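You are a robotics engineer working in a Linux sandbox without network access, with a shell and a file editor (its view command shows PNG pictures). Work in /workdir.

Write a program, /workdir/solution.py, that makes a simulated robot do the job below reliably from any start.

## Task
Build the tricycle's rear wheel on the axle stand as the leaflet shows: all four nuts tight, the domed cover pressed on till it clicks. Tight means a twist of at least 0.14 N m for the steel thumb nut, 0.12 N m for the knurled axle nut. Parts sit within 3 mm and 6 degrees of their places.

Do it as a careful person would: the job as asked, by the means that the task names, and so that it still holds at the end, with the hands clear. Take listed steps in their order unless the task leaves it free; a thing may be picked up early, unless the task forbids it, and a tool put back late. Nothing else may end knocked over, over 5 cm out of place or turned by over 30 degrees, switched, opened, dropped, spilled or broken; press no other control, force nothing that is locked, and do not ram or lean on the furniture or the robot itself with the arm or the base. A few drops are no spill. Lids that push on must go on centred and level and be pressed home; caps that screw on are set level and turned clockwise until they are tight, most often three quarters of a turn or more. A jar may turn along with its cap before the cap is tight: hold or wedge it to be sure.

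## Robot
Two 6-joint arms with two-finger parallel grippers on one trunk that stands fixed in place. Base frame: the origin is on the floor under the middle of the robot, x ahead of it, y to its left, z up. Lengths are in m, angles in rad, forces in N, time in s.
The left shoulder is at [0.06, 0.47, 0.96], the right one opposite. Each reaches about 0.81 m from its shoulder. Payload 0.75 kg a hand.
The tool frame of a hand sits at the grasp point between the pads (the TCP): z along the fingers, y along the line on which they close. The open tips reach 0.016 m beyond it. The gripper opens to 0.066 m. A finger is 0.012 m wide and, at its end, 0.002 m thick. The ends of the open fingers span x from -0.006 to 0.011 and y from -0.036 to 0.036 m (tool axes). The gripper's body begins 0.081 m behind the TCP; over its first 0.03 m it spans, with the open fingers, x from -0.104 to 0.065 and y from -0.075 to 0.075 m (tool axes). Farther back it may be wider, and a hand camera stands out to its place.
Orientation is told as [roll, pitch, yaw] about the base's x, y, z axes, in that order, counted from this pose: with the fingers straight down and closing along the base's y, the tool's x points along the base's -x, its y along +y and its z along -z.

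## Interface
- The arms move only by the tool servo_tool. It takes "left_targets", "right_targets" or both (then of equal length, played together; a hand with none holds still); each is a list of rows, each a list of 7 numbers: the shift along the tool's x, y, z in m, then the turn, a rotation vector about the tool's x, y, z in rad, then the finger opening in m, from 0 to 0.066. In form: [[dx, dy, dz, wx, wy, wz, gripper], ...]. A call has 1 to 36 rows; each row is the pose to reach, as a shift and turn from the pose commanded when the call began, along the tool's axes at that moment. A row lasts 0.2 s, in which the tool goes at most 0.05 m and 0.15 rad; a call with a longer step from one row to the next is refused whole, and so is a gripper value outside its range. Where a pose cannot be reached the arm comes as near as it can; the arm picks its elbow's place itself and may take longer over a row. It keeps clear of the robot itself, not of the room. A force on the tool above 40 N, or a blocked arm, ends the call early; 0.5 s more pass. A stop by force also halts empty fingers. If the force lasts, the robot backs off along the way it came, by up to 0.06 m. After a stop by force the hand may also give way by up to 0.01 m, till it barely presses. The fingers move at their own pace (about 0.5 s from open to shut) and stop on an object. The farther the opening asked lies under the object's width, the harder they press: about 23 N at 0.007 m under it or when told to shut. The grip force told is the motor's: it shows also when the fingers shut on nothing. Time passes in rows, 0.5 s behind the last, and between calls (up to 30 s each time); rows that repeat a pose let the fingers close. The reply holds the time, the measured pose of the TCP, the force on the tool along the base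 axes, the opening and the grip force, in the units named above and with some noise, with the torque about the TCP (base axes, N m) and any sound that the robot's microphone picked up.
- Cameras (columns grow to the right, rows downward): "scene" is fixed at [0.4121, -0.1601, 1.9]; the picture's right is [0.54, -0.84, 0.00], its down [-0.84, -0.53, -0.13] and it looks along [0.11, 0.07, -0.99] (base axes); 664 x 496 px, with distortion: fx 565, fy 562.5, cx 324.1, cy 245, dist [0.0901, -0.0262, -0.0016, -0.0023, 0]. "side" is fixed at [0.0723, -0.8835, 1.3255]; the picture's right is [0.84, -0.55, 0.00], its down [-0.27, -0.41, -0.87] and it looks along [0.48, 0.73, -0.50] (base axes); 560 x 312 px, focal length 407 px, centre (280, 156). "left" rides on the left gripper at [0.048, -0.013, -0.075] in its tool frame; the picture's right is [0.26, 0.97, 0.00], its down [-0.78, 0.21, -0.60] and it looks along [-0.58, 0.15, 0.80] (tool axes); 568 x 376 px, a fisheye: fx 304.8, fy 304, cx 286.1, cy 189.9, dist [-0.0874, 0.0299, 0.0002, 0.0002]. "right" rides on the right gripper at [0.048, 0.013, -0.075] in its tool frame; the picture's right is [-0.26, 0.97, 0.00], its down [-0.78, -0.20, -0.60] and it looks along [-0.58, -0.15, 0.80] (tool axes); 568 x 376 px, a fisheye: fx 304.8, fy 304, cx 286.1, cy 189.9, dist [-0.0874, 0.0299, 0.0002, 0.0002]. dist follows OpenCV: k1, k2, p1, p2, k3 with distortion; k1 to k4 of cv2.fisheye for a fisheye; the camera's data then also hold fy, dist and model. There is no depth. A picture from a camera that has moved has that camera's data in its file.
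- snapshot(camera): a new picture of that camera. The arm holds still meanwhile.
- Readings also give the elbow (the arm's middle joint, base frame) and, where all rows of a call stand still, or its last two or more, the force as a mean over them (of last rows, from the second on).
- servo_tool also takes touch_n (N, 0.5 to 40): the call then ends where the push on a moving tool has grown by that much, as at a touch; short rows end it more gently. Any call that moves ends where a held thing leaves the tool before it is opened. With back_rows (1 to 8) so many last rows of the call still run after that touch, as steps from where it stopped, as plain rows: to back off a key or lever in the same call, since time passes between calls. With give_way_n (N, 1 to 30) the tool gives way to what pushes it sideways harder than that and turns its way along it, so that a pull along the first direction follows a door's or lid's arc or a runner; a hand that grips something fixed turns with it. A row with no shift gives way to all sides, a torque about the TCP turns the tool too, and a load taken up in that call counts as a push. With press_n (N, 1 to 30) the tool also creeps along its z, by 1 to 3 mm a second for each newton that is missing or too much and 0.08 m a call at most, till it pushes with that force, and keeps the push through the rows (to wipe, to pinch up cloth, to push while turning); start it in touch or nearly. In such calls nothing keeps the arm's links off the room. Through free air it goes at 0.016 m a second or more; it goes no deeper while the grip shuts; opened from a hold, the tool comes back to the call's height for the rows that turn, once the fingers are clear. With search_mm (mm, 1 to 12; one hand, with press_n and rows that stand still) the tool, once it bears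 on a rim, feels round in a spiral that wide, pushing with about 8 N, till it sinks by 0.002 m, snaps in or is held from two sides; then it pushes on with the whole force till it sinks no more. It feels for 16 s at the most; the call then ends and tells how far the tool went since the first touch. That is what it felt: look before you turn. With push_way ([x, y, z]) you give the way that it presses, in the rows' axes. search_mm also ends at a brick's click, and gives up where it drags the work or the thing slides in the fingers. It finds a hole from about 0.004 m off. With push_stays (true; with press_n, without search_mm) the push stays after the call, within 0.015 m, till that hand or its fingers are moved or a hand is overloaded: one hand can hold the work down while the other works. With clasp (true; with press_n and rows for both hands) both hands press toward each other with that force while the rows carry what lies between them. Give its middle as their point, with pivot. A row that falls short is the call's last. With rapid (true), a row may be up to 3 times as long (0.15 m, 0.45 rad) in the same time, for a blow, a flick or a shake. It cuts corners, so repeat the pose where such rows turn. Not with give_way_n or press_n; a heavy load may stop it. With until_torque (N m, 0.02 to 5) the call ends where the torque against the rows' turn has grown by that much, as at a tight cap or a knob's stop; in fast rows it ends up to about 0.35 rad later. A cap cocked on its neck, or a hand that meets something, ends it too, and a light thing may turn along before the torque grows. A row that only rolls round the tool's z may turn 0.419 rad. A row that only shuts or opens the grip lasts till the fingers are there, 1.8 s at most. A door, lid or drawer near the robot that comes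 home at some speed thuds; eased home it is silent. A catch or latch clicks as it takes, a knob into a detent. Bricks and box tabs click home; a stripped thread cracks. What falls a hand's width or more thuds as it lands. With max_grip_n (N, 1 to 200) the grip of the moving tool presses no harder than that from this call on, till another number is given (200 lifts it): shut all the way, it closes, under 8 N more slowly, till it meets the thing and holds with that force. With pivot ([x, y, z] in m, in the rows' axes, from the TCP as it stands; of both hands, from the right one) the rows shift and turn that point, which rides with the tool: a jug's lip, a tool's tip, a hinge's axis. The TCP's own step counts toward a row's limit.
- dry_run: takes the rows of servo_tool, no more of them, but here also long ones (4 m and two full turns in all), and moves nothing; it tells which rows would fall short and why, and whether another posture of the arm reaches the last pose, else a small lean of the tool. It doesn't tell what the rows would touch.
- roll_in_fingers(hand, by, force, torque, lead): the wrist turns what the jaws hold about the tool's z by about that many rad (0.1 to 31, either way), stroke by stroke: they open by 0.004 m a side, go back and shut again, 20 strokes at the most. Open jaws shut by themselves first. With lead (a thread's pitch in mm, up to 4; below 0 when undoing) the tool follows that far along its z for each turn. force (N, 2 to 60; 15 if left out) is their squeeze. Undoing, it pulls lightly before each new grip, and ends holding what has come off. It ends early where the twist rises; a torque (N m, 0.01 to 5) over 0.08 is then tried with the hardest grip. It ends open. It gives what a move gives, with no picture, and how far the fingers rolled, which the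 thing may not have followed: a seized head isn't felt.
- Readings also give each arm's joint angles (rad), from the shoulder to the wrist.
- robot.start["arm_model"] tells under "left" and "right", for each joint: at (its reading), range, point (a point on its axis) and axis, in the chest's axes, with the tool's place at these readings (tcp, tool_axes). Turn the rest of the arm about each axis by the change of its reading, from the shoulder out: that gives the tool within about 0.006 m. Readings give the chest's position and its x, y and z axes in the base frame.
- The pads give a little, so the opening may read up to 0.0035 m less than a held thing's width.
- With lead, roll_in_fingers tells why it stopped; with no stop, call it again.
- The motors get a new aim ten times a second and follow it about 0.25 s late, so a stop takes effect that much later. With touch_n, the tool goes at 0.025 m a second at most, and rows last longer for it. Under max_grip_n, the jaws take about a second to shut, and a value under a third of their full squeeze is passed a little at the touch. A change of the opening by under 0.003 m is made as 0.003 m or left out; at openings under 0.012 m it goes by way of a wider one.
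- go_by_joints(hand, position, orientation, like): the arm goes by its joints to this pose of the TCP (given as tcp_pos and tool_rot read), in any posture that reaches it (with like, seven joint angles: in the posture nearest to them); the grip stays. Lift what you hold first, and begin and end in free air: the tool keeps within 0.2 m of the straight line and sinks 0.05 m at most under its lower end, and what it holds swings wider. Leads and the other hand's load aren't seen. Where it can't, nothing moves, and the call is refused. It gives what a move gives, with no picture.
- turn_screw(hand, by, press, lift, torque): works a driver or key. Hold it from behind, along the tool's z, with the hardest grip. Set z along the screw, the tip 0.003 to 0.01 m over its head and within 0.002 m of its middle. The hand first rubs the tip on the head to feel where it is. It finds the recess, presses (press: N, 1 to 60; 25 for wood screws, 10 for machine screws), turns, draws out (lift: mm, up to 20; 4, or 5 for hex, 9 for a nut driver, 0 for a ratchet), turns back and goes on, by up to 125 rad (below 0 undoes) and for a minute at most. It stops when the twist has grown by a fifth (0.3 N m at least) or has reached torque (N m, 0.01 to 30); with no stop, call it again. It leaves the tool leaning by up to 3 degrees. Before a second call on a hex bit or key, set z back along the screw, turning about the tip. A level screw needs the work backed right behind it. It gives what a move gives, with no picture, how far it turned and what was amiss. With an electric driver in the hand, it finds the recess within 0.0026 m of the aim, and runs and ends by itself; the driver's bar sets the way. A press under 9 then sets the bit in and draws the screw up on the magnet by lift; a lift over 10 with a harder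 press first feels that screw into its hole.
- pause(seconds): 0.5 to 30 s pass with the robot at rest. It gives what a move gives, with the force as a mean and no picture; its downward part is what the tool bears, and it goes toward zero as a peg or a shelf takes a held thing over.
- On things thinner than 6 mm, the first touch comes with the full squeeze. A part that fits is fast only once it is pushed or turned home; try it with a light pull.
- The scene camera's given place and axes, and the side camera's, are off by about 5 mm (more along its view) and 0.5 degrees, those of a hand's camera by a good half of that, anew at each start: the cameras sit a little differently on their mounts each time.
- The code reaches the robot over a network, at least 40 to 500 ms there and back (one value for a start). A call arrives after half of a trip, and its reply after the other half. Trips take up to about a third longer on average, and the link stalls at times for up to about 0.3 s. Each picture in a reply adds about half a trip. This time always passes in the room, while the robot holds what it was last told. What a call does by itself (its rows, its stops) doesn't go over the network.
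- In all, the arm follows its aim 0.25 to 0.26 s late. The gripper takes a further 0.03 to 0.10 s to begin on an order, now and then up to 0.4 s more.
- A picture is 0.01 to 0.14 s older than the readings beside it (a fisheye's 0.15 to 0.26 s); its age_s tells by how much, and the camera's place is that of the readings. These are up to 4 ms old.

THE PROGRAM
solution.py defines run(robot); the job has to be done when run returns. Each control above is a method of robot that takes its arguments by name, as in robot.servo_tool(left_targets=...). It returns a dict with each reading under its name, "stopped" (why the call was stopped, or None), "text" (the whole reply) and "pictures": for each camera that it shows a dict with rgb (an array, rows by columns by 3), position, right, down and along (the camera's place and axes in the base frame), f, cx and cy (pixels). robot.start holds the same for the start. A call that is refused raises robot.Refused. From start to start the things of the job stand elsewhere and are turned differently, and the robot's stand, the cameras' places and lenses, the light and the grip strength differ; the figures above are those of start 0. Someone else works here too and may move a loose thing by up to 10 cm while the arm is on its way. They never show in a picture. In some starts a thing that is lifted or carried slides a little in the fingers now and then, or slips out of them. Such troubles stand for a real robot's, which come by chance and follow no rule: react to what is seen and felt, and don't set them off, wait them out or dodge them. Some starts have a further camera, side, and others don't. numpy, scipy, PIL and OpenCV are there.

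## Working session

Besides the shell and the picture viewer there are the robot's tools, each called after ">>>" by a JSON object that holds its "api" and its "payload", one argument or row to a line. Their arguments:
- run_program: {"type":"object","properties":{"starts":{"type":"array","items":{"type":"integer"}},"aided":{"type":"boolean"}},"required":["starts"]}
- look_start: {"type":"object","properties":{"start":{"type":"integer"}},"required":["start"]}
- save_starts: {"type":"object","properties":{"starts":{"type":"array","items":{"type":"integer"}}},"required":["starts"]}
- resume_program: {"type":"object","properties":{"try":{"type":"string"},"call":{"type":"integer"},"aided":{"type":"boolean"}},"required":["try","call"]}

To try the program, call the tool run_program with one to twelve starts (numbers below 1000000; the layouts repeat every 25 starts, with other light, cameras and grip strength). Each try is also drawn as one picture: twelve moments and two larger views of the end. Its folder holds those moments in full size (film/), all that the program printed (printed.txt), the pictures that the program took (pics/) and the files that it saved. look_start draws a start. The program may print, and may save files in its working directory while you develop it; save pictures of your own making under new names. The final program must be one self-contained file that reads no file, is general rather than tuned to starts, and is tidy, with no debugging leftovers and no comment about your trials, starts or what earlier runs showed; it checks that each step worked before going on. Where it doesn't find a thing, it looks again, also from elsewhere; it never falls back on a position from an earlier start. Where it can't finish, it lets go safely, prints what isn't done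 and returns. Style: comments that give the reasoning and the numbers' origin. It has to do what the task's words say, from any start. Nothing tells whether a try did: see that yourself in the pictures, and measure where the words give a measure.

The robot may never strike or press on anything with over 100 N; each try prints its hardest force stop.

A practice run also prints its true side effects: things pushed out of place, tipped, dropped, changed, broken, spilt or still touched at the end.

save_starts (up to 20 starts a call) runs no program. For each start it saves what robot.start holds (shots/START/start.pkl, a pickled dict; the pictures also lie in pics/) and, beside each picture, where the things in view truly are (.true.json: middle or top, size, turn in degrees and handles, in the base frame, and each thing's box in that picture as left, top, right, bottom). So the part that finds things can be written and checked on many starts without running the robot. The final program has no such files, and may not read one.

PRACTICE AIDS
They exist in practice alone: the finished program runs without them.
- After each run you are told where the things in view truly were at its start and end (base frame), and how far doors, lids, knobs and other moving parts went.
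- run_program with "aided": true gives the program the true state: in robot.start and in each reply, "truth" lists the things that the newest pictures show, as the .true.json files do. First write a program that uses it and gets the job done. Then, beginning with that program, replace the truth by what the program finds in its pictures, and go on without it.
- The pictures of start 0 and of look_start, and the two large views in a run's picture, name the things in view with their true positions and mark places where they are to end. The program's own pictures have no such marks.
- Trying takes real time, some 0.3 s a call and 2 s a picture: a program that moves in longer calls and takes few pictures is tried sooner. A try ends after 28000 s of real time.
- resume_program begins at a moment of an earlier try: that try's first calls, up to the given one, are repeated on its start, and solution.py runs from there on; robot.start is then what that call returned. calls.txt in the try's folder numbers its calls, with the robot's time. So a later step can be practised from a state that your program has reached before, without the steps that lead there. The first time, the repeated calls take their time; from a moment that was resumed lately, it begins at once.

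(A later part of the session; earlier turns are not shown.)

```bash
cd /workdir; cat src/f_bench.py
```

```text
# ------------------------------------------------------------- what lies where

WORK_AREA = (0.23, 0.57)    # half sizes, about the board's middle, of where parts are sought


class Bench:
    """The robot's picture of the work place, and the looking that keeps it true."""

    def __init__(self, robot):
        self.robot = robot
        self.left, self.right = self.arms = [Arm(robot, side) for side in ("left", "right")]
        self.board = self.pegs = None
        self.stand = None       # with all that is built round the axle
        self.wheel = None       # what is built off the axle and can spin about it: studs, holes, thumb nuts
        self.loose, self.built = [], []     # the loose parts; the kinds of the built ones
        self.strange = []       # places where something showed that could not be made out

    @property
    def axle(self):
        return self.stand.p

    def other(self, arm):
        return self.left if arm is self.right else self.right

    def on_board(self, p):
        """How far (m) inside the board's edge a place is, and the way out over the nearest edge."""
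        local = (p - self.board.p) @ self.board.R
        inside = np.array([0.16, 0.39]) - np.abs(local[:2])
        i = inside.argmin()
        return inside[i], self.board.R[:, i] * np.sign(local[i])

    def floor(self, p):
        return self.board.p[2] - (BOARD_THICKNESS if self.on_board(p)[0] < 0 else 0)

    def held(self, arm):
        return [arm.held.borne_by(*arm.pose())] if arm.held else []

    def standing(self):
        return [self.stand, self.pegs] + [self.wheel] * ("studded disc" in self.built) + self.loose

    def things(self, but=None):
        return [body for body in self.standing() if body is not but] + self.held(self.left) + self.held(self.right)

    # Room for the hand.

    def clearance(self, p, R, opening, but=None):
        """Least distance from the hand at this pose to the table, the leaflet and the things on it."""
        X = p + hand_points(opening) @ R.T
        local = (X - self.board.p) @ self.board.R
        over_board = (np.abs(local[:, :2]) < (0.163, 0.393)).all(1)
        # The fingertips may come close to the table; their height is planned apart.
        gap = min((local[:, 2] + BOARD_THICKNESS * ~over_board).min() + 6 * MM,
                  (0.185 + 0.2 * local[:, 2] - local[:, 0]).min())      # the leaflet leans back behind the board
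        for body in self.standing():
            if body is not but and norm(body.p - p) < 0.3:
                gap = min(gap, body.shape.distance((X - body.p) @ body.R).min())
        return gap

    def rest(self, arm):
        """Up and back beside the trunk, clear of the other arm's work and the scene camera's view."""
        p = np.array([0.24, 0.33 * np.sign(arm.shoulder[1]), 0.98])
        if norm(arm.pose()[0] - p) > 0.04:
            self.cross_to(arm, p, leaning(0.5 * azimuth_of(p - arm.shoulder), 0), rest=0)

    def cross_to(self, arm, p, R, rest=2):
        """Go to a pose over everything that stands in the way."""
        here, axes = arm.pose()
        for lift in np.arange(0, 0.2, 0.015):
            level = min(here[2], p[2]) + lift
            over = [np.r_[point[:2], max(point[2], level)] for point in (here, p)]
            start, end = arm.solve(over[0], axes), arm.solve(over[1], R)
            if all(self.clear_way(arm, *arm.pose(start + (end - start) * s)) for s in np.linspace(0, 1, 16)[1:-1]):
                break
        path = arm.line(over[0], axes) if over[0][2] > here[2] + 1 * MM else []
        path += arm.arc(start, end)
        path += arm.line(p, R, start=(over[1], R)) if over[1][2] > p[2] + 1 * MM else []
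        arm.follow(path, rest)

    def clear_way(self, arm, p, R):
        """Whether a hand in passing, and what it holds, keeps a safe 15 mm from everything."""
        if self.stand is None:
            return p[2] > 0.9
        if arm.held:
            kind, axes = arm.held.kind, R @ arm.held.R
            angle = np.arange(24) * np.pi / 12
            ring = RADIUS[kind] * np.c_[np.cos(angle), np.sin(angle), 0 * angle]
            X = p + R @ arm.held.p + np.vstack([ring * s for s in (0, 0.25, 0.5, 0.75, 1)]) @ axes.T
            if X[:, 2].min() < self.board.p[2] + 0.012 or any(
                    body.shape.distance((X - body.p) @ body.R).min() < 0.013
                    for body in self.standing()):
                return False
        return p[2] > self.board.p[2] + 0.035 and self.clearance(p, R, arm.width) > 0.015

    # Looking.

    def look(self, arm, *hiders):
        """A picture from the hand, its pose fitted to the board, the stand and the wheel so far."""
        view = arm.snapshot()
        self.place(arm, view, hiders)
        return view

    def place(self, arm, view, hiders=()):
        """Fit the view to the landmarks; if they lie on its edges, the arm learns from that."""
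        cov, hiders = arm.error_cov, list(hiders) + self.held(self.left) + self.held(self.right)
        # The stand is loose on the board, and a hand at work on it may shift it.
        near = norm((arm.pose(view.q)[0] - self.axle)[:2]) < 0.12
        play = 0.7 * MM if near else 0.15 * MM
        for lost in (0, 0.3):
            arm.error_cov = cov + np.diag(np.r_[lost * ERROR_SIZES[:12], np.zeros(6)]) ** 2
            prior = arm.expect_view(view)
            trials = [self.fitted(copy.copy(view), hiders, play)]
            if np.trace(view.cov[3:, 3:]) > (0.25 * DEG) ** 2:  # enough to take one edge for its neighbour
                trial = copy.copy(view)
                align_by_wood(trial, self.board, self.standing() + hiders)
                trials.append(self.fitted(trial, hiders, play))
            if near and min(trials[0].stand.match, trials[0].wheel.match) < 0.6:
                trials.append(self.fitted(copy.copy(view), hiders, play, search=True))
            best = max(trials, key=evidence)
            if best.seen > 40 and best.match > 0.5:
                view.__dict__.update(best.__dict__, placed=True)
                arm.learn(view, prior)
                self.set_stand(view.stand.p, azimuth_of(view.stand.R[:, 0]), azimuth_of(view.wheel.R[:, 0]))
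                return
        arm.error_cov = cov
        arm.expect_view(view)
        view.prior, view.match, view.seen = None, 0, 0

    def fitted(self, view, hiders, play, search=False):
        """One try at placing a view, along with the stand and the wheel, which spins at a touch."""
        stand, wheel = view.stand, view.wheel = self.stand.copy(), self.wheel.copy()
        if search:
            shifted_to_edges(view, view.edges(), stand, 8 * MM, 1 * MM, hiders)
            wheel.p = stand.p
        marks = [self.board, self.pegs, expect(stand, (play, play, 0.05 * MM), 0.0005, play / 0.15)]
        if "studded disc" in self.built:
            if norm(view.p - self.axle) < 0.3:
                spun_to_edges(view, wheel, [stand] + hiders, np.arange(-1, 1.01, 0.025 if search else 0.125)
                              * (60 if search else 12) * DEG)
            marks.append(expect(wheel, (0.7 * MM, 0.7 * MM, 0.3 * MM), 0.004, 0.02))
        # Loose parts tie the pictures together where little else shows, but only loosely.
        near = [body for body in self.loose if norm(body.p - view.p) < 0.3 and body.resting]
        marks += [expect(body.copy(), (1 * MM, 1 * MM, 0.3 * MM), 0.003, 0.02) for body in near]
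        fit([view], marks, (4, 3, 2, 1.5), [body for body in self.loose if body not in near] + hiders)
        return view

    def set_stand(self, place, yaw, spin):
        self.stand.p = self.wheel.p = np.r_[place[:2], self.board.p[2]]
        self.stand.R, self.wheel.R = turn(UP * yaw), turn(UP * spin)

    def look_at(self, arm, point, distance, leans=(-0.15, 0.05, 0.25, 0.45, 0.65), turns=(0, 0.3, -0.3, 0.6, -0.6)):
        """Look at a point from `distance` or a little more, as steeply as the arm can."""
        # Just short of the fingertips, the picture is free on both sides.
        sight = unit(np.array([-0.42, 0.0, 0.9]))
        outward = azimuth_of(point - arm.shoulder)
        for far, lean, off in itertools.product((distance, distance + 0.03, distance + 0.06), leans, turns):
            R = leaning(0.7 * outward + off, lean)
            p = point - R @ (arm.mount()[0] + far * sight)
            if arm.slack(p, R) > 0.04 and self.clearance(p, R, WIDE_OPEN) > 0.025:
                self.rest(self.other(arm))
                arm.opening = WIDE_OPEN
                self.cross_to(arm, p, R)
                return self.look(arm)
        return None

    def recognise(self, view, place, kinds, radius=12 * MM):
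        """The part of one of these kinds that best explains the edges near a place, or None."""
        field, guesses = view.edges(), []
        others = [body for body in self.things()
                  if body not in self.loose or norm((body.middle - place)[:2]) > radius + 8 * MM]
        for kind in kinds:
            for body, resting in self.guesses(kind, place):
                odds = 1 if body.tilt < 0.01 else 0.85 if body.tilt < 3 else 0.75    # most parts stand upright
                merit = shifted_to_edges(view, field, body, radius, max(radius / 8, 1.5 * MM), others)
                guesses.append((merit * odds, odds, resting, body))
        best = None
        for merit, odds, resting, body in sorted(guesses, key=lambda guess: -guess[0])[:8]:
            if merit > 0:
                self.refine(body, [view], resting, others, (4, 3, 2, 1.5))
                if body.kind.endswith("disc"):
                    spun_to_edges(view, body, others, np.arange(-60, 60, 1.5) * DEG)
                    self.refine(body, [view], resting, others, (2, 1.5))
                body.merit = (body.all_round - 0.35) * body.seen * odds
                if (body.seen > 15 and body.all_round > 0.45 and colour_fits(view, body)
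                        and (best is None or body.merit > best.merit)):
                    best = body
        return best

    def guesses(self, kind, place):
        """The ways in which a part may lie at a place, each with whether it stands flat."""
        inside, outward = self.on_board(place)
        top, radius, half = self.board.p[2], RADIUS[kind], HEIGHT[kind] / 2
        floors = [z for z, there in ((top, inside > -0.012), (top - BOARD_THICKNESS, inside < 0.012 - radius)) if there]
        poses = [(floor + half, UP, True) for floor in floors]
        if kind == "washer":
            poses.append((top + PEG_SHOULDER + half, UP, True))
        if kind in ("thumb nut", "bush"):
            poses += [(floor + half, -UP, True) for floor in floors]
        if kind in SMALL and radius < 0.015:
            full = np.pi if kind in EITHER_WAY_UP else 2 * np.pi
            # Of two like ends, the top is the one that fell outwards, off the board.
            ways = azimuth_of(outward) + np.arange(-full / 2, full / 2, np.pi / 6)
            poses += [(floor + radius, heading(way), False) for floor in floors for way in ways]
        if -radius - 0.012 < inside < 0.014:    # over half off the board, resting on its edge
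            for tilt in (np.arcsin(min(BOARD_THICKNESS / (share * radius), 0.7)) for share in (1, 1.7)):
                poses.append((top - BOARD_THICKNESS + radius * np.sin(tilt) + half * np.cos(tilt),
                              UP * np.cos(tilt) + outward * np.sin(tilt), False))
        for z, axis, resting in poses:
            yield Body(kind, np.r_[place[:2], z] - axis * half, swing(UP, axis)), resting

    def refine(self, body, views, resting, others, reaches=(3, 2, 1.5), steady=False):
        """Fit a loose part; one that stands flat keeps its height and stays level."""
        spin = 0.1 if body.kind.endswith("disc") else 0.01
        if resting or steady:
            expect(body, (0.01, 0.01, 0.4 * MM if resting else 1 * MM), 0.005, spin)
        else:
            expect(body, (0.01, 0.01, 2 * MM), 0.2)
        fit(views, [body], reaches, others)
        body.resting = resting

    def note(self, body):
        """Enter a part that was seen, unless a clearer sighting speaks against it."""
        rivals = [old for old in self.loose if norm(old.middle - body.middle) < 0.018]
        left = COUNT.get(body.kind, 1) - self.built.count(body.kind)
        alike = sorted((old for old in self.loose if old.kind == body.kind and old not in rivals),
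                       key=lambda old: -old.merit)
        rivals += alike[max(left - 1, 0):]
        if left and all(body.merit > old.merit for old in rivals):
            self.loose = [old for old in self.loose if old not in rivals] + [body]
            self.strange += [old.middle for old in rivals]
        else:
            self.strange.append(body.middle)

    def doubtful(self):
        """The places where something showed that no known part accounts for."""
        self.strange = [place for i, place in enumerate(self.strange)
                        if all(norm((place - other)[:2]) > 0.02 for other in self.strange[:i])
                        and all(norm((place - body.middle)[:2]) > RADIUS[body.kind] + 0.008 for body in self.loose)]
        return self.strange

    def missing(self):
        return 11 - len(self.loose + self.built) - sum(bool(arm.held) for arm in self.arms)

    def nearer_arm(self, place):
        return self.right if norm((place - self.right.shoulder)[:2]) < 0.72 else self.left

    def spot_small(self, view):
        """Note all small parts that a hand's picture shows."""
        plane = Body("board", self.board.p + UP * 0.01, self.board.R)
        for score, place in blobs(view, plane, WORK_AREA):
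            around = place + np.array([(0, 0, 0), (1, 0, 0), (-1, 0, 0), (0, 1, 0), (0, -1, 0)]) * 6 * MM
            if not any(body.shape.blocks((around - body.p) @ body.R, (view.p - body.p) @ body.R).sum() > 3
                       for body in self.things() if body.kind not in SMALL):
                body = self.recognise(view, place, SMALL)
                if body:
                    self.note(body)
                elif score > 0.17:
                    self.strange.append(place)

    def spot_big(self, view, kinds=BIG):
        plane = Body("board", self.board.p + UP * 0.012, self.board.R)
        for group in (("tyre",), ("studded disc", "drilled disc")):
            for _, place in colour_places(view, group[0], plane, WORK_AREA) if set(group) & set(kinds) else ():
                body = norm((place - self.axle)[:2]) > 0.1 and self.recognise(view, place, group)
                if body:
                    self.note(body)

    def survey(self):
        """Look over the whole board with both hands, and from other places while parts are missing."""
        self.strange = []
        for x, shift in ((-0.09, 0), (-0.03, 0.08), (-0.12, -0.08)):
            for arm, stations in ((self.right, (0.03, -0.15, -0.33)), (self.left, (0.16, 0.34))):
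                views = [self.look_at(arm, self.board.p + self.board.R @ (x, shift + y, 0), 0.3) for y in stations]
                for view in filter(None, views):
                    self.place(arm, view)   # again, with what the later pictures have taught
                    if view.placed:
                        self.spot_big(view)
                        self.spot_small(view)
            for place in sorted(self.doubtful(), key=lambda place: -self.on_board(place)[0])[:4]:
                view = self.missing() and self.look_at(self.nearer_arm(place), place, 0.15)
                if view and view.placed:
                    self.spot_small(view)
            if not self.missing():
                return

    def find_board(self, picture):
        """Fit the board and the stand to a fixed camera's picture; they then define the bench's frame."""
        view = View(picture, colour_cast(picture))
        reach = Body("board", (0.55, 0, 0.75))     # the area before the robot, at the height of a table
        _, place, yaw = max(((*best, yaw) for yaw in np.arange(-30, 31, 3) * DEG
                             for best in colour_places(view, "board", reach, (0.55, 0.9), yaw)[:1]),
                            key=lambda found: found[0], default=(0, None, 0))
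        if place is None:
            return False
        fixture = Body("fixture", place, turn(UP * yaw))
        shifted_to_edges(view, view.edges(), fixture, 0.03, 0.003)
        fit([view], [expect(fixture, (0.02, 0.02, 0.005), 0.002, 0.05)], (8, 5, 3, 2, 1.5))
        # The board is level, which the camera's given pose misses by a little.
        fixture.R = turn(UP * azimuth_of(fixture.R[:, 0]))
        fit([expect(view, 0.008, 0.7 * DEG)], [expect(fixture, (0.01, 0.01, 1e-5), 1e-4, 0.05)], (3, 2, 1.5))
        if fixture.all_round < 0.4:
            return False
        self.board, self.pegs, self.stand, self.wheel = (
            Body(kind, place).borne_by(fixture.p, fixture.R)
            for kind, place in (("board", np.zeros(3)), ("pegs", PEG), ("stand", AXLE), ("wheel", AXLE)))
        self.spot_big(view)
        return True


def hand_points(opening):
    """Points all over the fingers and the gripper's body, in the tool frame."""
    blade, root = FINGER
    share = np.linspace(0, 1, 9)[:, None, None]
    finger = np.vstack([(blade[:4] * (1 - share) + blade[[4, 6, 5, 7]] * share).reshape(-1, 3), root])
    finger = finger + ACROSS * opening / 2
    return np.vstack([finger, finger * (1, -1, 1), PALM])
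```

```bash
cd /workdir; cat src/d_arm.py; cat src/c_shapes.py
```

```text
# ---------------------------------------------------------------------- the arms

class Trouble(Exception):
    """The job can't go on, and why."""


class Mishap(Trouble):
    """A step went wrong, but may be tried again."""


ACROSS = np.array([0.0, 1.0, 0.0])
WIDE_OPEN = 66 * MM
# Joint angles here: waist, upper arm from the upright, elbow bend, forearm roll, wrist pitch, hand
# roll. The bounds keep off the stops, the straight elbow and the straight wrist, where it would flip.
LOWEST = np.array([-2.0, -1.0, 0.28, -2.6, 0.3, -2.8])
HIGHEST = np.array([2.0, 1.36, 2.7, 2.6, 2.1, 2.8])
RESERVE = np.array([0, 0.06, 0.12, 0, 0.15, 0])     # what they leave for a part that is otherwise out of reach
# Each joint is a spring between its aim and its angle, with dry friction. The figures are fitted to
# the readings of free moves and pushes; "lever" is that of the hand's weight about the joint, in m.
STIFFNESS = np.array([72, 265, 227, 10.4, 37, 10.4])            # N m per rad
FRICTION = np.array([5.8, 2, 2, 1.6, 2, 4]) * 1e-3              # rad that a moving joint trails its aim
FRICTION_PER_LEVER = np.array([0, 23, 21, 26, 9, 0]) * 1e-3     # and more under load
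SAG_PER_LEVER = np.array([0, 43, 36, 69, 23, 0]) * 1e-3
SCATTER = np.array([1, 3, 3, 2.5, 2.5, 3]) * 1e-3               # of where a joint comes to rest
JITTER = 0.8 * MM                                               # and of the place that the motors aim for
# What sets the true hand apart from the read one, with its usual size: the joints' zeros, the shift
# and turn of the arm's foot against the bench, and the shift and turn of the camera on the hand.
ERROR_SIZES = np.array([0.015] * 3 + [0.04] * 3 + [0.010] * 3 + [0.010] * 3 + [0.0025] * 3 + [0.004] * 3)


class Arm:
    """One arm: its kinematics, what its pictures have told of its errors, and its moves."""

    def __init__(self, robot, side):
        self.robot, self.side = robot, side
        model = robot.start["arm_model"][side]
        point = np.array(model["point"])
        self.shoulder = point[1] + robot.start["chest position"]
        self.links = [norm(point[3] - point[1]), norm(point[5] - point[3]), norm(model["tcp"] - point[5])]
        self.errors, self.error_cov = np.zeros(18), np.diag(ERROR_SIZES ** 2)
        self.sounds = ""
        self.read(robot.start)
        self.opening, self.friction = WIDE_OPEN, FRICTION.copy()
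        # Rows count from the commanded pose, which no reading tells; `aim` is the estimate of it.
        # The doubt is that of its shift and turn, and of each joint's friction.
        self.doubt = np.diag(np.r_[np.zeros(6), 0.3 * (FRICTION + 0.3 * FRICTION_PER_LEVER)] ** 2)
        self.guess_aim()
        self.mounts = []                        # the camera in the tool frame, as the readings give it
        self.cast = None                        # the camera's tint
        self.held = None                        # the part in the fingers, in the tool frame

    # Kinematics as read.

    def chain(self, q):
        """TCP, tool axes and the 6 x 6 Jacobian at the joint angles q."""
        p, R, points, axes = self.shoulder, np.eye(3), [], []
        upper, fore, hand = self.links
        for angle, axis, length in zip(q, (UP, ACROSS, ACROSS, UP, ACROSS, UP), (0, upper, fore, 0, hand, 0)):
            points.append(p)
            axes.append(R @ axis)
            R = R @ turn(axis * angle)
            p = p + R[:, 2] * length
        axes = np.array(axes)
        return p, R, np.vstack([cross(axes, p - np.array(points)).T, axes.T])

    def angles(self, p, R):
        upper, fore, hand = self.links
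        wrist = p - R[:, 2] * hand - self.shoulder
        bend = np.arccos(np.clip((wrist @ wrist - upper ** 2 - fore ** 2) / (2 * upper * fore), -1, 1))
        waist = azimuth_of(wrist)
        lift = (np.arctan2(norm(wrist[:2]), wrist[2])
                - np.arctan2(fore * np.sin(bend), upper + fore * np.cos(bend)))
        W = (turn(UP * waist) @ turn(ACROSS * (lift + bend))).T @ R
        return np.array([waist, lift, bend, np.arctan2(W[1, 2], W[0, 2]), np.arccos(np.clip(W[2, 2], -1, 1)),
                         np.arctan2(W[2, 1], -W[2, 0])])

    def read(self, reply):
        R = Rotation.from_euler("xyz", reply[self.side + "_tool_rot"]).as_matrix() @ FINGERS_DOWN
        self.q = self.angles(np.array(reply[self.side + "_tcp_pos"]), R)
        self.width = reply[self.side + "_gripper_width"]
        self.sounds += reply.get("heard") or ""

    # Kinematics as calibrated.

    def pose(self, q=None):
        """Where the hand truly is, in the bench's frame."""
        p, R, _ = self.chain((self.q if q is None else q) + self.errors[:6])
        foot = turn(self.errors[9:12])
        return self.shoulder + self.errors[6:9] + foot @ (p - self.shoulder), foot @ R

    def solve(self, p, R):
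        foot = turn(self.errors[9:12])
        return self.angles(self.shoulder + (p - self.shoulder - self.errors[6:9]) @ foot,
                           foot.T @ R) - self.errors[:6]

    def slack(self, p, R, stretch=False):
        """How far (rad) the joint nearest to its bound is inside it; below 0 the pose is out of reach."""
        q = self.solve(p, R)
        return (np.minimum(q - LOWEST, HIGHEST - q) + stretch * RESERVE).min()

    def mount(self):
        p, R = (np.mean(values, 0) for values in zip(*self.mounts))
        return p, Rotation.from_matrix(R).as_matrix()

    def camera(self, q):
        """The camera's true pose, and how it changes (shift, turn) with each of the errors."""
        p, R = self.pose(q)
        offset, axes = self.mount()
        eye = p + R @ (offset + self.errors[12:15])
        joints = self.chain(q + self.errors[:6])[2]
        J = np.zeros((6, 18))
        J[:, :6] = np.vstack([joints[:3] - skew(eye - p) @ joints[3:], joints[3:]])
        J[:, 6:12] = np.block([[np.eye(3), -skew(eye - self.shoulder)], [np.zeros((3, 3)), np.eye(3)]])
        J[:, 12:] = np.kron(np.eye(2), R)
        return eye, R @ turn(self.errors[15:]) @ axes, J

    def hand_in(self, view):
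        """The hand's pose when the view was taken, from the camera's."""
        offset, axes = self.mount()
        R = view.R @ (turn(self.errors[15:]) @ axes).T
        return view.p - R @ (offset + self.errors[12:15]), R

    def calibrate_mount(self, picture):
        """The fingers show where the camera sits on the hand."""
        view = self.view_of(picture)
        view.hidden = View(picture).hidden
        offset, axes = self.mount()
        view.p, view.R = offset, axes
        fingers = [Body(f"finger {s}", ACROSS * s * self.width / 2) for s in (1, -1)]
        edges = [visible_edges(view, finger) for finger in fingers]
        points = np.vstack([finger.p + edge[0] for finger, edge in zip(fingers, edges)])
        shifts = np.mgrid[-8:8.1:0.8, -7:7.1:0.8, -9:9.1:1.5].reshape(3, -1).T * MM
        score = edge_agreement(view, edge_map(view, 1.5), view.project(points - shifts[:, None]),
                               np.vstack([edge[2] for edge in edges]))
        expect(view, ERROR_SIZES[12], ERROR_SIZES[15])
        view.p = offset + shifts[score.argmax()]
        fit([view], fingers, (5, 4, 3, 2, 1.5))
        if view.match < 0.7:
            return False
        self.errors[12:] = np.r_[view.p - offset, rotvec(view.R @ axes.T)]
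        self.error_cov[12:, 12:] = view.cov + np.diag([0.3 * MM] * 3 + [0.001] * 3) ** 2
        return True

    def view_of(self, picture):
        """The picture as a View at the calibrated pose, with the fingers masked out."""
        view = View(picture, 1.0 if self.cast is None else self.cast)
        p, R, _ = self.chain(self.q)
        self.mounts.append(((view.p - p) @ R, R.T @ view.R))
        offset, axes = self.mount()
        R = view.R @ axes.T
        view.q = self.q = self.angles(view.p - R @ offset, R)     # the picture has the newest reading
        # The joints creep and flex a little between pictures, so old pictures slowly lose weight.
        self.error_cov[6:12, 6:12] += np.diag([0.3 * MM] * 3 + [0.0004] * 3) ** 2
        self.expect_view(view)
        p, R = self.pose()
        mask = np.zeros(view.hidden.shape, np.uint8)
        share = np.linspace(0, 1, 5)[:, None, None, None]     # straight edges bend in a fisheye
        for side in (1, -1):
            for piece in FINGER:
                corners = (piece + ACROSS * self.width / 2) * (1, side, 1)
                points = (corners[:, None] * share + corners * (1 - share)).reshape(-1, 3)
                cv2.fillConvexPoly(mask, cv2.convexHull(view.project(p + points @ R.T).astype(np.int32)), 1)
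        view.hidden |= cv2.dilate(mask, np.ones((7, 7))) > 0
        return view

    def expect_view(self, view):
        """Set a view to the camera's calibrated pose, free to move by as much as that is in doubt."""
        view.p, view.R, J = self.camera(view.q)
        view.cov = J @ self.error_cov @ J.T + np.diag([0.15 * MM] * 3 + [0.0006] * 3) ** 2
        view.prior, view.placed = (view.p.copy(), view.R.copy(), np.linalg.inv(view.cov)), False
        return view.prior

    def snapshot(self):
        picture = self.robot.snapshot(camera=self.side)["pictures"][self.side]
        if self.cast is None:       # the first picture is a wide one, with the table in it
            self.cast = colour_cast(picture)
        return self.view_of(picture)

    def learn(self, view, prior):
        """Kalman step: take the view's fitted pose into the errors."""
        p, R, information = prior
        gain = self.error_cov @ self.camera(view.q)[2].T @ information
        self.errors += gain @ np.r_[view.p - p, rotvec(view.R @ R.T)]
        self.error_cov -= gain @ (np.linalg.inv(information) - view.cov) @ gain.T

    # The commanded pose.

    def lead(self, q, way):
        """How far the aim is ahead of joints that slide up (way 1) or down (-1) in angle, or hang free (0)."""
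        lever = -self.chain(q)[2][2]
        return way * np.maximum(self.friction + FRICTION_PER_LEVER * np.abs(lever), 5e-4) - SAG_PER_LEVER * lever

    def aim_change(self):
        """How the joints' aims change with a shift of the commanded pose and a turn about the shoulder."""
        p, _, J = self.chain(self.aim)
        return np.linalg.solve(J, np.block([[np.eye(3), -skew(p - self.shoulder)], [np.zeros((3, 3)), np.eye(3)]]))

    def guess_aim(self):
        """Start afresh: the aim lies somewhere within each joint's friction."""
        self.aim = self.q + self.lead(self.q, 0)
        band = np.linalg.solve(self.aim_change(), np.diag(self.lead(self.q, 1) - self.lead(self.q, 0)))
        self.doubt[:6], self.doubt[:, :6] = 0, 0
        self.doubt[:6, :6] = band @ band.T

    def track_aim(self, miss, way, far):
        """Kalman step after a free move `far` long: where the joints came to rest tells of aim and friction."""
        self.doubt += np.diag([0.15 * MM + 0.02 * far] * 3 + [2e-4 + 0.02 * far] * 3 + [1e-4] * 6) ** 2
        H = np.c_[self.aim_change(), -np.diag(way)]
        noise = np.diag(SCATTER / np.maximum(np.abs(way), 0.05)) ** 2   # a joint that stood still tells nothing
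        noise += JITTER ** 2 * H[:, :3] @ H[:, :3].T
        gain = self.doubt @ H.T @ np.linalg.inv(H @ self.doubt @ H.T + noise)
        change = gain @ np.clip(miss, -0.04, 0.04)
        self.aim, self.friction = self.aim + H[:, :6] @ change[:6], self.friction + change[6:]
        self.doubt -= gain @ H @ self.doubt

    # Moves.

    def send(self, aims, **options):
        """Play these joint aims as rows, cut to the rows' limits. False if `until_torque` ended it."""
        rows, last, pace = [], self.aim, 3 if options.get("rapid") else 1
        for aim in aims:
            (p0, R0, _), (p1, R1, _) = self.chain(last), self.chain(aim)
            n = int(max(norm(p1 - p0) / 0.044, norm(rotvec(R0.T @ R1)) / 0.138) / pace) + 1
            rows += [last + (aim - last) * (i + 1) / n for i in range(n)]
            last = aim
        while rows:
            part, rows = rows[:36], rows[36:]
            p0, R0, _ = self.chain(self.aim)
            targets = [[*((p - p0) @ R0).tolist(), *rotvec(R0.T @ R).tolist(), float(self.opening)]
                       for p, R, _ in map(self.chain, part)]
            reply = self.robot.servo_tool(**{self.side + "_targets": targets}, **options)
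            self.read(reply)
            if reply["stopped"]:
                self.guess_aim()    # a stop sets the commanded pose anew
                if "torque grew" in reply["stopped"]:
                    return False
                raise Mishap(reply["stopped"])
            self.aim = part[-1]
        return True

    def follow(self, path, rest=1, free=True, opening=None, **options):
        """Take the joints along `path`, leading each by its friction.

        `rest`: rows to stand still at the end. `free`: nothing is touched. With an `opening`, the
        fingers go there before the arm moves.
        """
        start, last, way, aims = self.pose()[0], self.q, np.zeros(6), []
        if opening is not None:
            self.opening, aims = opening, [self.aim]
        for q in path:
            # A joint with no way to go is aimed at the middle of its friction, where jitter moves it least.
            way += np.minimum(np.abs(q - last) / 0.003, 1) * (np.sign(q - last) - way)
            aims.append(q + self.lead(q, way))
            last = q
        if not self.send(aims + aims[-1:] * rest, **options):
            return False
        if free and rest:
            self.track_aim(self.q - last, way, norm(self.pose()[0] - start))
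        return True

    def push(self, force):
        """Lean on what the hand touches with this force (N); with none, take all strain off it."""
        torques = self.chain(self.q)[2][:3].T @ (force * np.ones(3))
        aim = self.q + self.lead(self.q, np.clip(torques / 0.1, -1, 1)) + torques / STIFFNESS
        self.send([self.aim + (aim - self.aim) * share for share in (0.35, 0.7, 1, 1)])

    def line(self, p, R, step=0.03, start=None):
        """Joint angles along the straight way to a pose, eased at both ends."""
        p0, R0 = start or self.pose()
        w = rotvec(R @ R0.T)
        n = int(max(norm(p - p0) / step, norm(w) / 0.1)) + 1
        return [self.solve(p0 + (p - p0) * s, turn(w * s) @ R0) for s in eased(n)]

    def move(self, p, R, step=0.03, **options):
        return self.follow(self.line(p, R, step), **options)

    def arc(self, start, end, step=0.04):
        """A long way: straight in the joints, which never takes the wrist through its flip."""
        (p0, R0), (p1, R1) = self.pose(start), self.pose(end)
        n = int(max(norm(p1 - p0) / step, norm(rotvec(R1 @ R0.T)) / 0.11, np.abs(end - start).max() / 0.2)) + 1
        return [start + (end - start) * s for s in eased(n)]

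    def settle(self, p, R, tolerance, tries, step):
        """Go to a pose and correct until the TCP is within `tolerance` (m; one, or one per axis)."""
        for tried in range(tries):
            if norm((self.pose()[0] - p) / tolerance) < 1 + 0.15 * tried:
                break
            self.move(p, R, step, rest=2)

    def rise(self, height, rest=0):
        p, R = self.pose()
        self.move(p + UP * height, R, 0.012, rest=rest)

    def grip(self, opening):
        self.opening = float(np.clip(opening, 0, WIDE_OPEN))
        self.send([self.aim])


def eased(n):
    """Shares of a way in about n steps; longer ways get short first and last steps against sway."""
    steps = np.ones(n) if n < 3 else np.r_[0.4, np.ones(n - 1), 0.4, 0.2]
    return np.cumsum(steps) / steps.sum()


# ------------------------------------------------------------------- the parts
# Sizes in mm, measured from close pictures of the parts. Each frame has its origin in the middle
# of the part's underside and z along its axis, the way up that the leaflet shows.

def rim(middle, x, y, z):
    corners = [(middle + x, y, z), (middle - x, y, z), (middle - x, -y, z), (middle + x, -y, z)]
    return list(zip(corners, corners[1:] + corners[:1]))


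def sleeve(bore, radius, height, chamfer):
    low, high = chamfer, height - chamfer
    return Shape(tubes=[(0, 0, bore, radius, low, high)], walls=[(0, 0, radius, low, high)],
                 rings=[(0, 0, r, z) for r in (bore, radius) for z in (low, high)])


def stand(x):
    return dict(boxes=[((x - 49.6, -64.8, 0), (x + 49.6, 64.8, 14.6))],
                lines=rim(x, 49.6, 64.8, 14.6) + rim(x, 50, 65, 0),
                tubes=[(x, 0, 0, 13.1, 14, 23.4), (x, 0, 0, 4.8, 22, 81), (x, 0, 0, 2.9, 80, 92.8)],
                rings=[(x, 0, 13.1, 22.6), (x, 0, 2.9, 92.8)], walls=[(x, 0, 4.8, 24, 80), (x, 0, 3.9, 83, 91)])


STUD_CIRCLE = 44.1 * MM
STUDS = [STUD_CIRCLE / MM * heading(a * DEG)[:2] for a in (0, 120, 240)]
# In the board's frame: the place of the axle, and that of the bare one of the board's two pegs.
AXLE, PEG = np.array([(40, 0, 0), (-110, 290, 0)]) * MM
BOARD = dict(boxes=[((-159.6, -390, -8.5), (159.6, 390, 0))], lines=rim(0, 159.6, 390, 0) + rim(0, 160, 390, -8.5))
SHAPES = {
    "board": Shape(**BOARD),
    "stand": Shape(**stand(0)),
    "fixture": Shape(**{name: BOARD.get(name, []) + rows for name, rows in stand(AXLE[0] / MM).items()}),
    "pegs": Shape(tubes=[(0, 0, 0, 4.2, 0, 13), (0, -60, 0, 4.2, 0, 13)], rings=[(0, 0, 4.2, 13)],
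                  walls=[(0, 0, 4.2, 0, 13)]),
    "collar": sleeve(4.9, 10.7, 12, 0.6),
    "studded disc": Shape(
        tubes=[(0, 0, 5, 73.1, 0, 1.3), (0, 0, 5, 65.6, 0, 12), (0, 0, 7, 10.8, 12, 31.4)]
        + [(*s, 0, 1.7, 12, 27.8) for s in STUDS],
        rings=[(0, 0, 73.1, 1.3), (0, 0, 65.6, 12), (0, 0, 10.8, 31.4), (0, 0, 7, 31.4)],
        walls=[(0, 0, 10.8, 13, 31)] + [(*s, 1.8, 13, 27) for s in STUDS]),
    "tyre": Shape(tubes=[(0, 0, 67, 77, 0.9, 20.8), (0, 0, 67, 84, 7, 14)],
                  rings=[(0, 0, 66.6, 20.8), (0, 0, 67, 0.9)],
                  bends=[(79.2, 14.1, 6.7, 1), (79.2, 7, 6.7, -1)]),
    "drilled disc": Shape(
        tubes=[(0, 0, 63.1, 73.2, 12, 13.5), (0, 0, 63.1, 65.6, 0, 12), (0, 0, 11.3, 65.6, 0, 2.7),
               (0, 0, 11.3, 16.1, 0, 15.7)],
        rings=[(0, 0, 73.2, 13.2), (0, 0, 63.1, 13.5), (0, 0, 16.1, 15.7), (0, 0, 11.3, 15.7)]
        + [(*s, 3.3, 2.7) for s in STUDS]),
    "thumb nut": Shape(
        tubes=[(0, 0, 2.3, 9.9, 11, 18), (0, 0, 2.3, 9.3, 9.2, 20), (0, 0, 2.3, 7, 0, 9.2)],
        rings=[(0, 0, 9.3, 20), (0, 0, 2.3, 20), (0, 0, 9.3, 9.2), (0, 0, 7, 0), (0, 0, 2.3, 0)],
        walls=[(0, 0, 9.9, 11, 18), (0, 0, 7, 0, 9.2)]),
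    "bush": Shape(tubes=[(0, 0, 4.9, 13, 10, 18), (0, 0, 4.9, 6.8, 0, 10)],
                  rings=[(0, 0, 13, 18), (0, 0, 4.9, 18), (0, 0, 13, 10), (0, 0, 6.8, 0), (0, 0, 4.9, 0)],
                  walls=[(0, 0, 13, 10, 18), (0, 0, 6.8, 0, 10)]),
    "washer": sleeve(5.55, 19.6, 5.1, 0),
    "axle nut": sleeve(3.7, 10.4, 12, 0.1),
    "cover": Shape(tubes=[(0, 0, 0, 19, 0, 13.8), (0, 0, 0, 14, 13, 19)], walls=[(0, 0, 19, 0, 13.8)],
                   rings=[(0, 0, 19, 0), (0, 0, 19, 13.8)], bends=[(10.4, 12.9, 8.2, 1)]),
    # A finger's three clearest edges, in the tool frame, from the face that grips.
    **{f"finger {s}": Shape(lines=[((7.5, 0, 16.3), (-1, 0, 16.3)),
                                   ((-1.8, 0.25 * s, 14), (-19.5, 5.15 * s, -35)),
                                   ((9, 3.25 * s, 14), (17, 19.7 * s, -25))]) for s in (1, -1)},
}
RADIUS = {"collar": 10.7, "studded disc": 73.1, "tyre": 86, "drilled disc": 73.2, "thumb nut": 10,
          "bush": 13, "washer": 19.6, "axle nut": 10.6, "cover": 19}
HEIGHT = {"collar": 12, "studded disc": 32, "tyre": 21.5, "drilled disc": 16, "thumb nut": 20,
          "bush": 18, "washer": 5, "axle nut": 12, "cover": 21}
RADIUS, HEIGHT = ({kind: size * MM for kind, size in table.items()} for table in (RADIUS, HEIGHT))
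BOARD_THICKNESS = 8.5 * MM
PEG_SHOULDER = 8 * MM       # the washer waits on a peg, this far above the board

# The corners of one finger's two convex pieces, blade and root: tool x, y from the gripping face, z.
FINGER = [np.array(piece) * MM for piece in (
    [(8.5, 0, 16.3), (-1, 0, 16.3), (8.5, 2.3, 16.3), (-1, 2.3, 16.3),
     (19.8, 5.4, -38.6), (19.8, 25.4, -38.6), (-20.8, 5.4, -38.6), (-16, 22, -38.6)],
    [(x, y, z) for x, z in ((20, -38.6), (25, -42), (27.5, -50), (25, -58), (19, -62), (19, -80), (-24, -80),
                            (-24, -46), (-20.8, -38.6)) for y in (5.4 - 0.105 * (z + 38.6), 29)])]
# The gripper's body: its rail, the camera's side and the block opposite (spans from the data sheet).
PALM = np.array([(x, y, z) for z in (-81, -111) for x, half in ((-104, 30), (-65, 30), (-25, 75), (25, 75), (65, 30))
                 for y in np.linspace(-half, half, 7)]
                + [(x, y, -70) for x in (40, 58) for y in (-26, -13, 0, 13, 26)]) * MM
```

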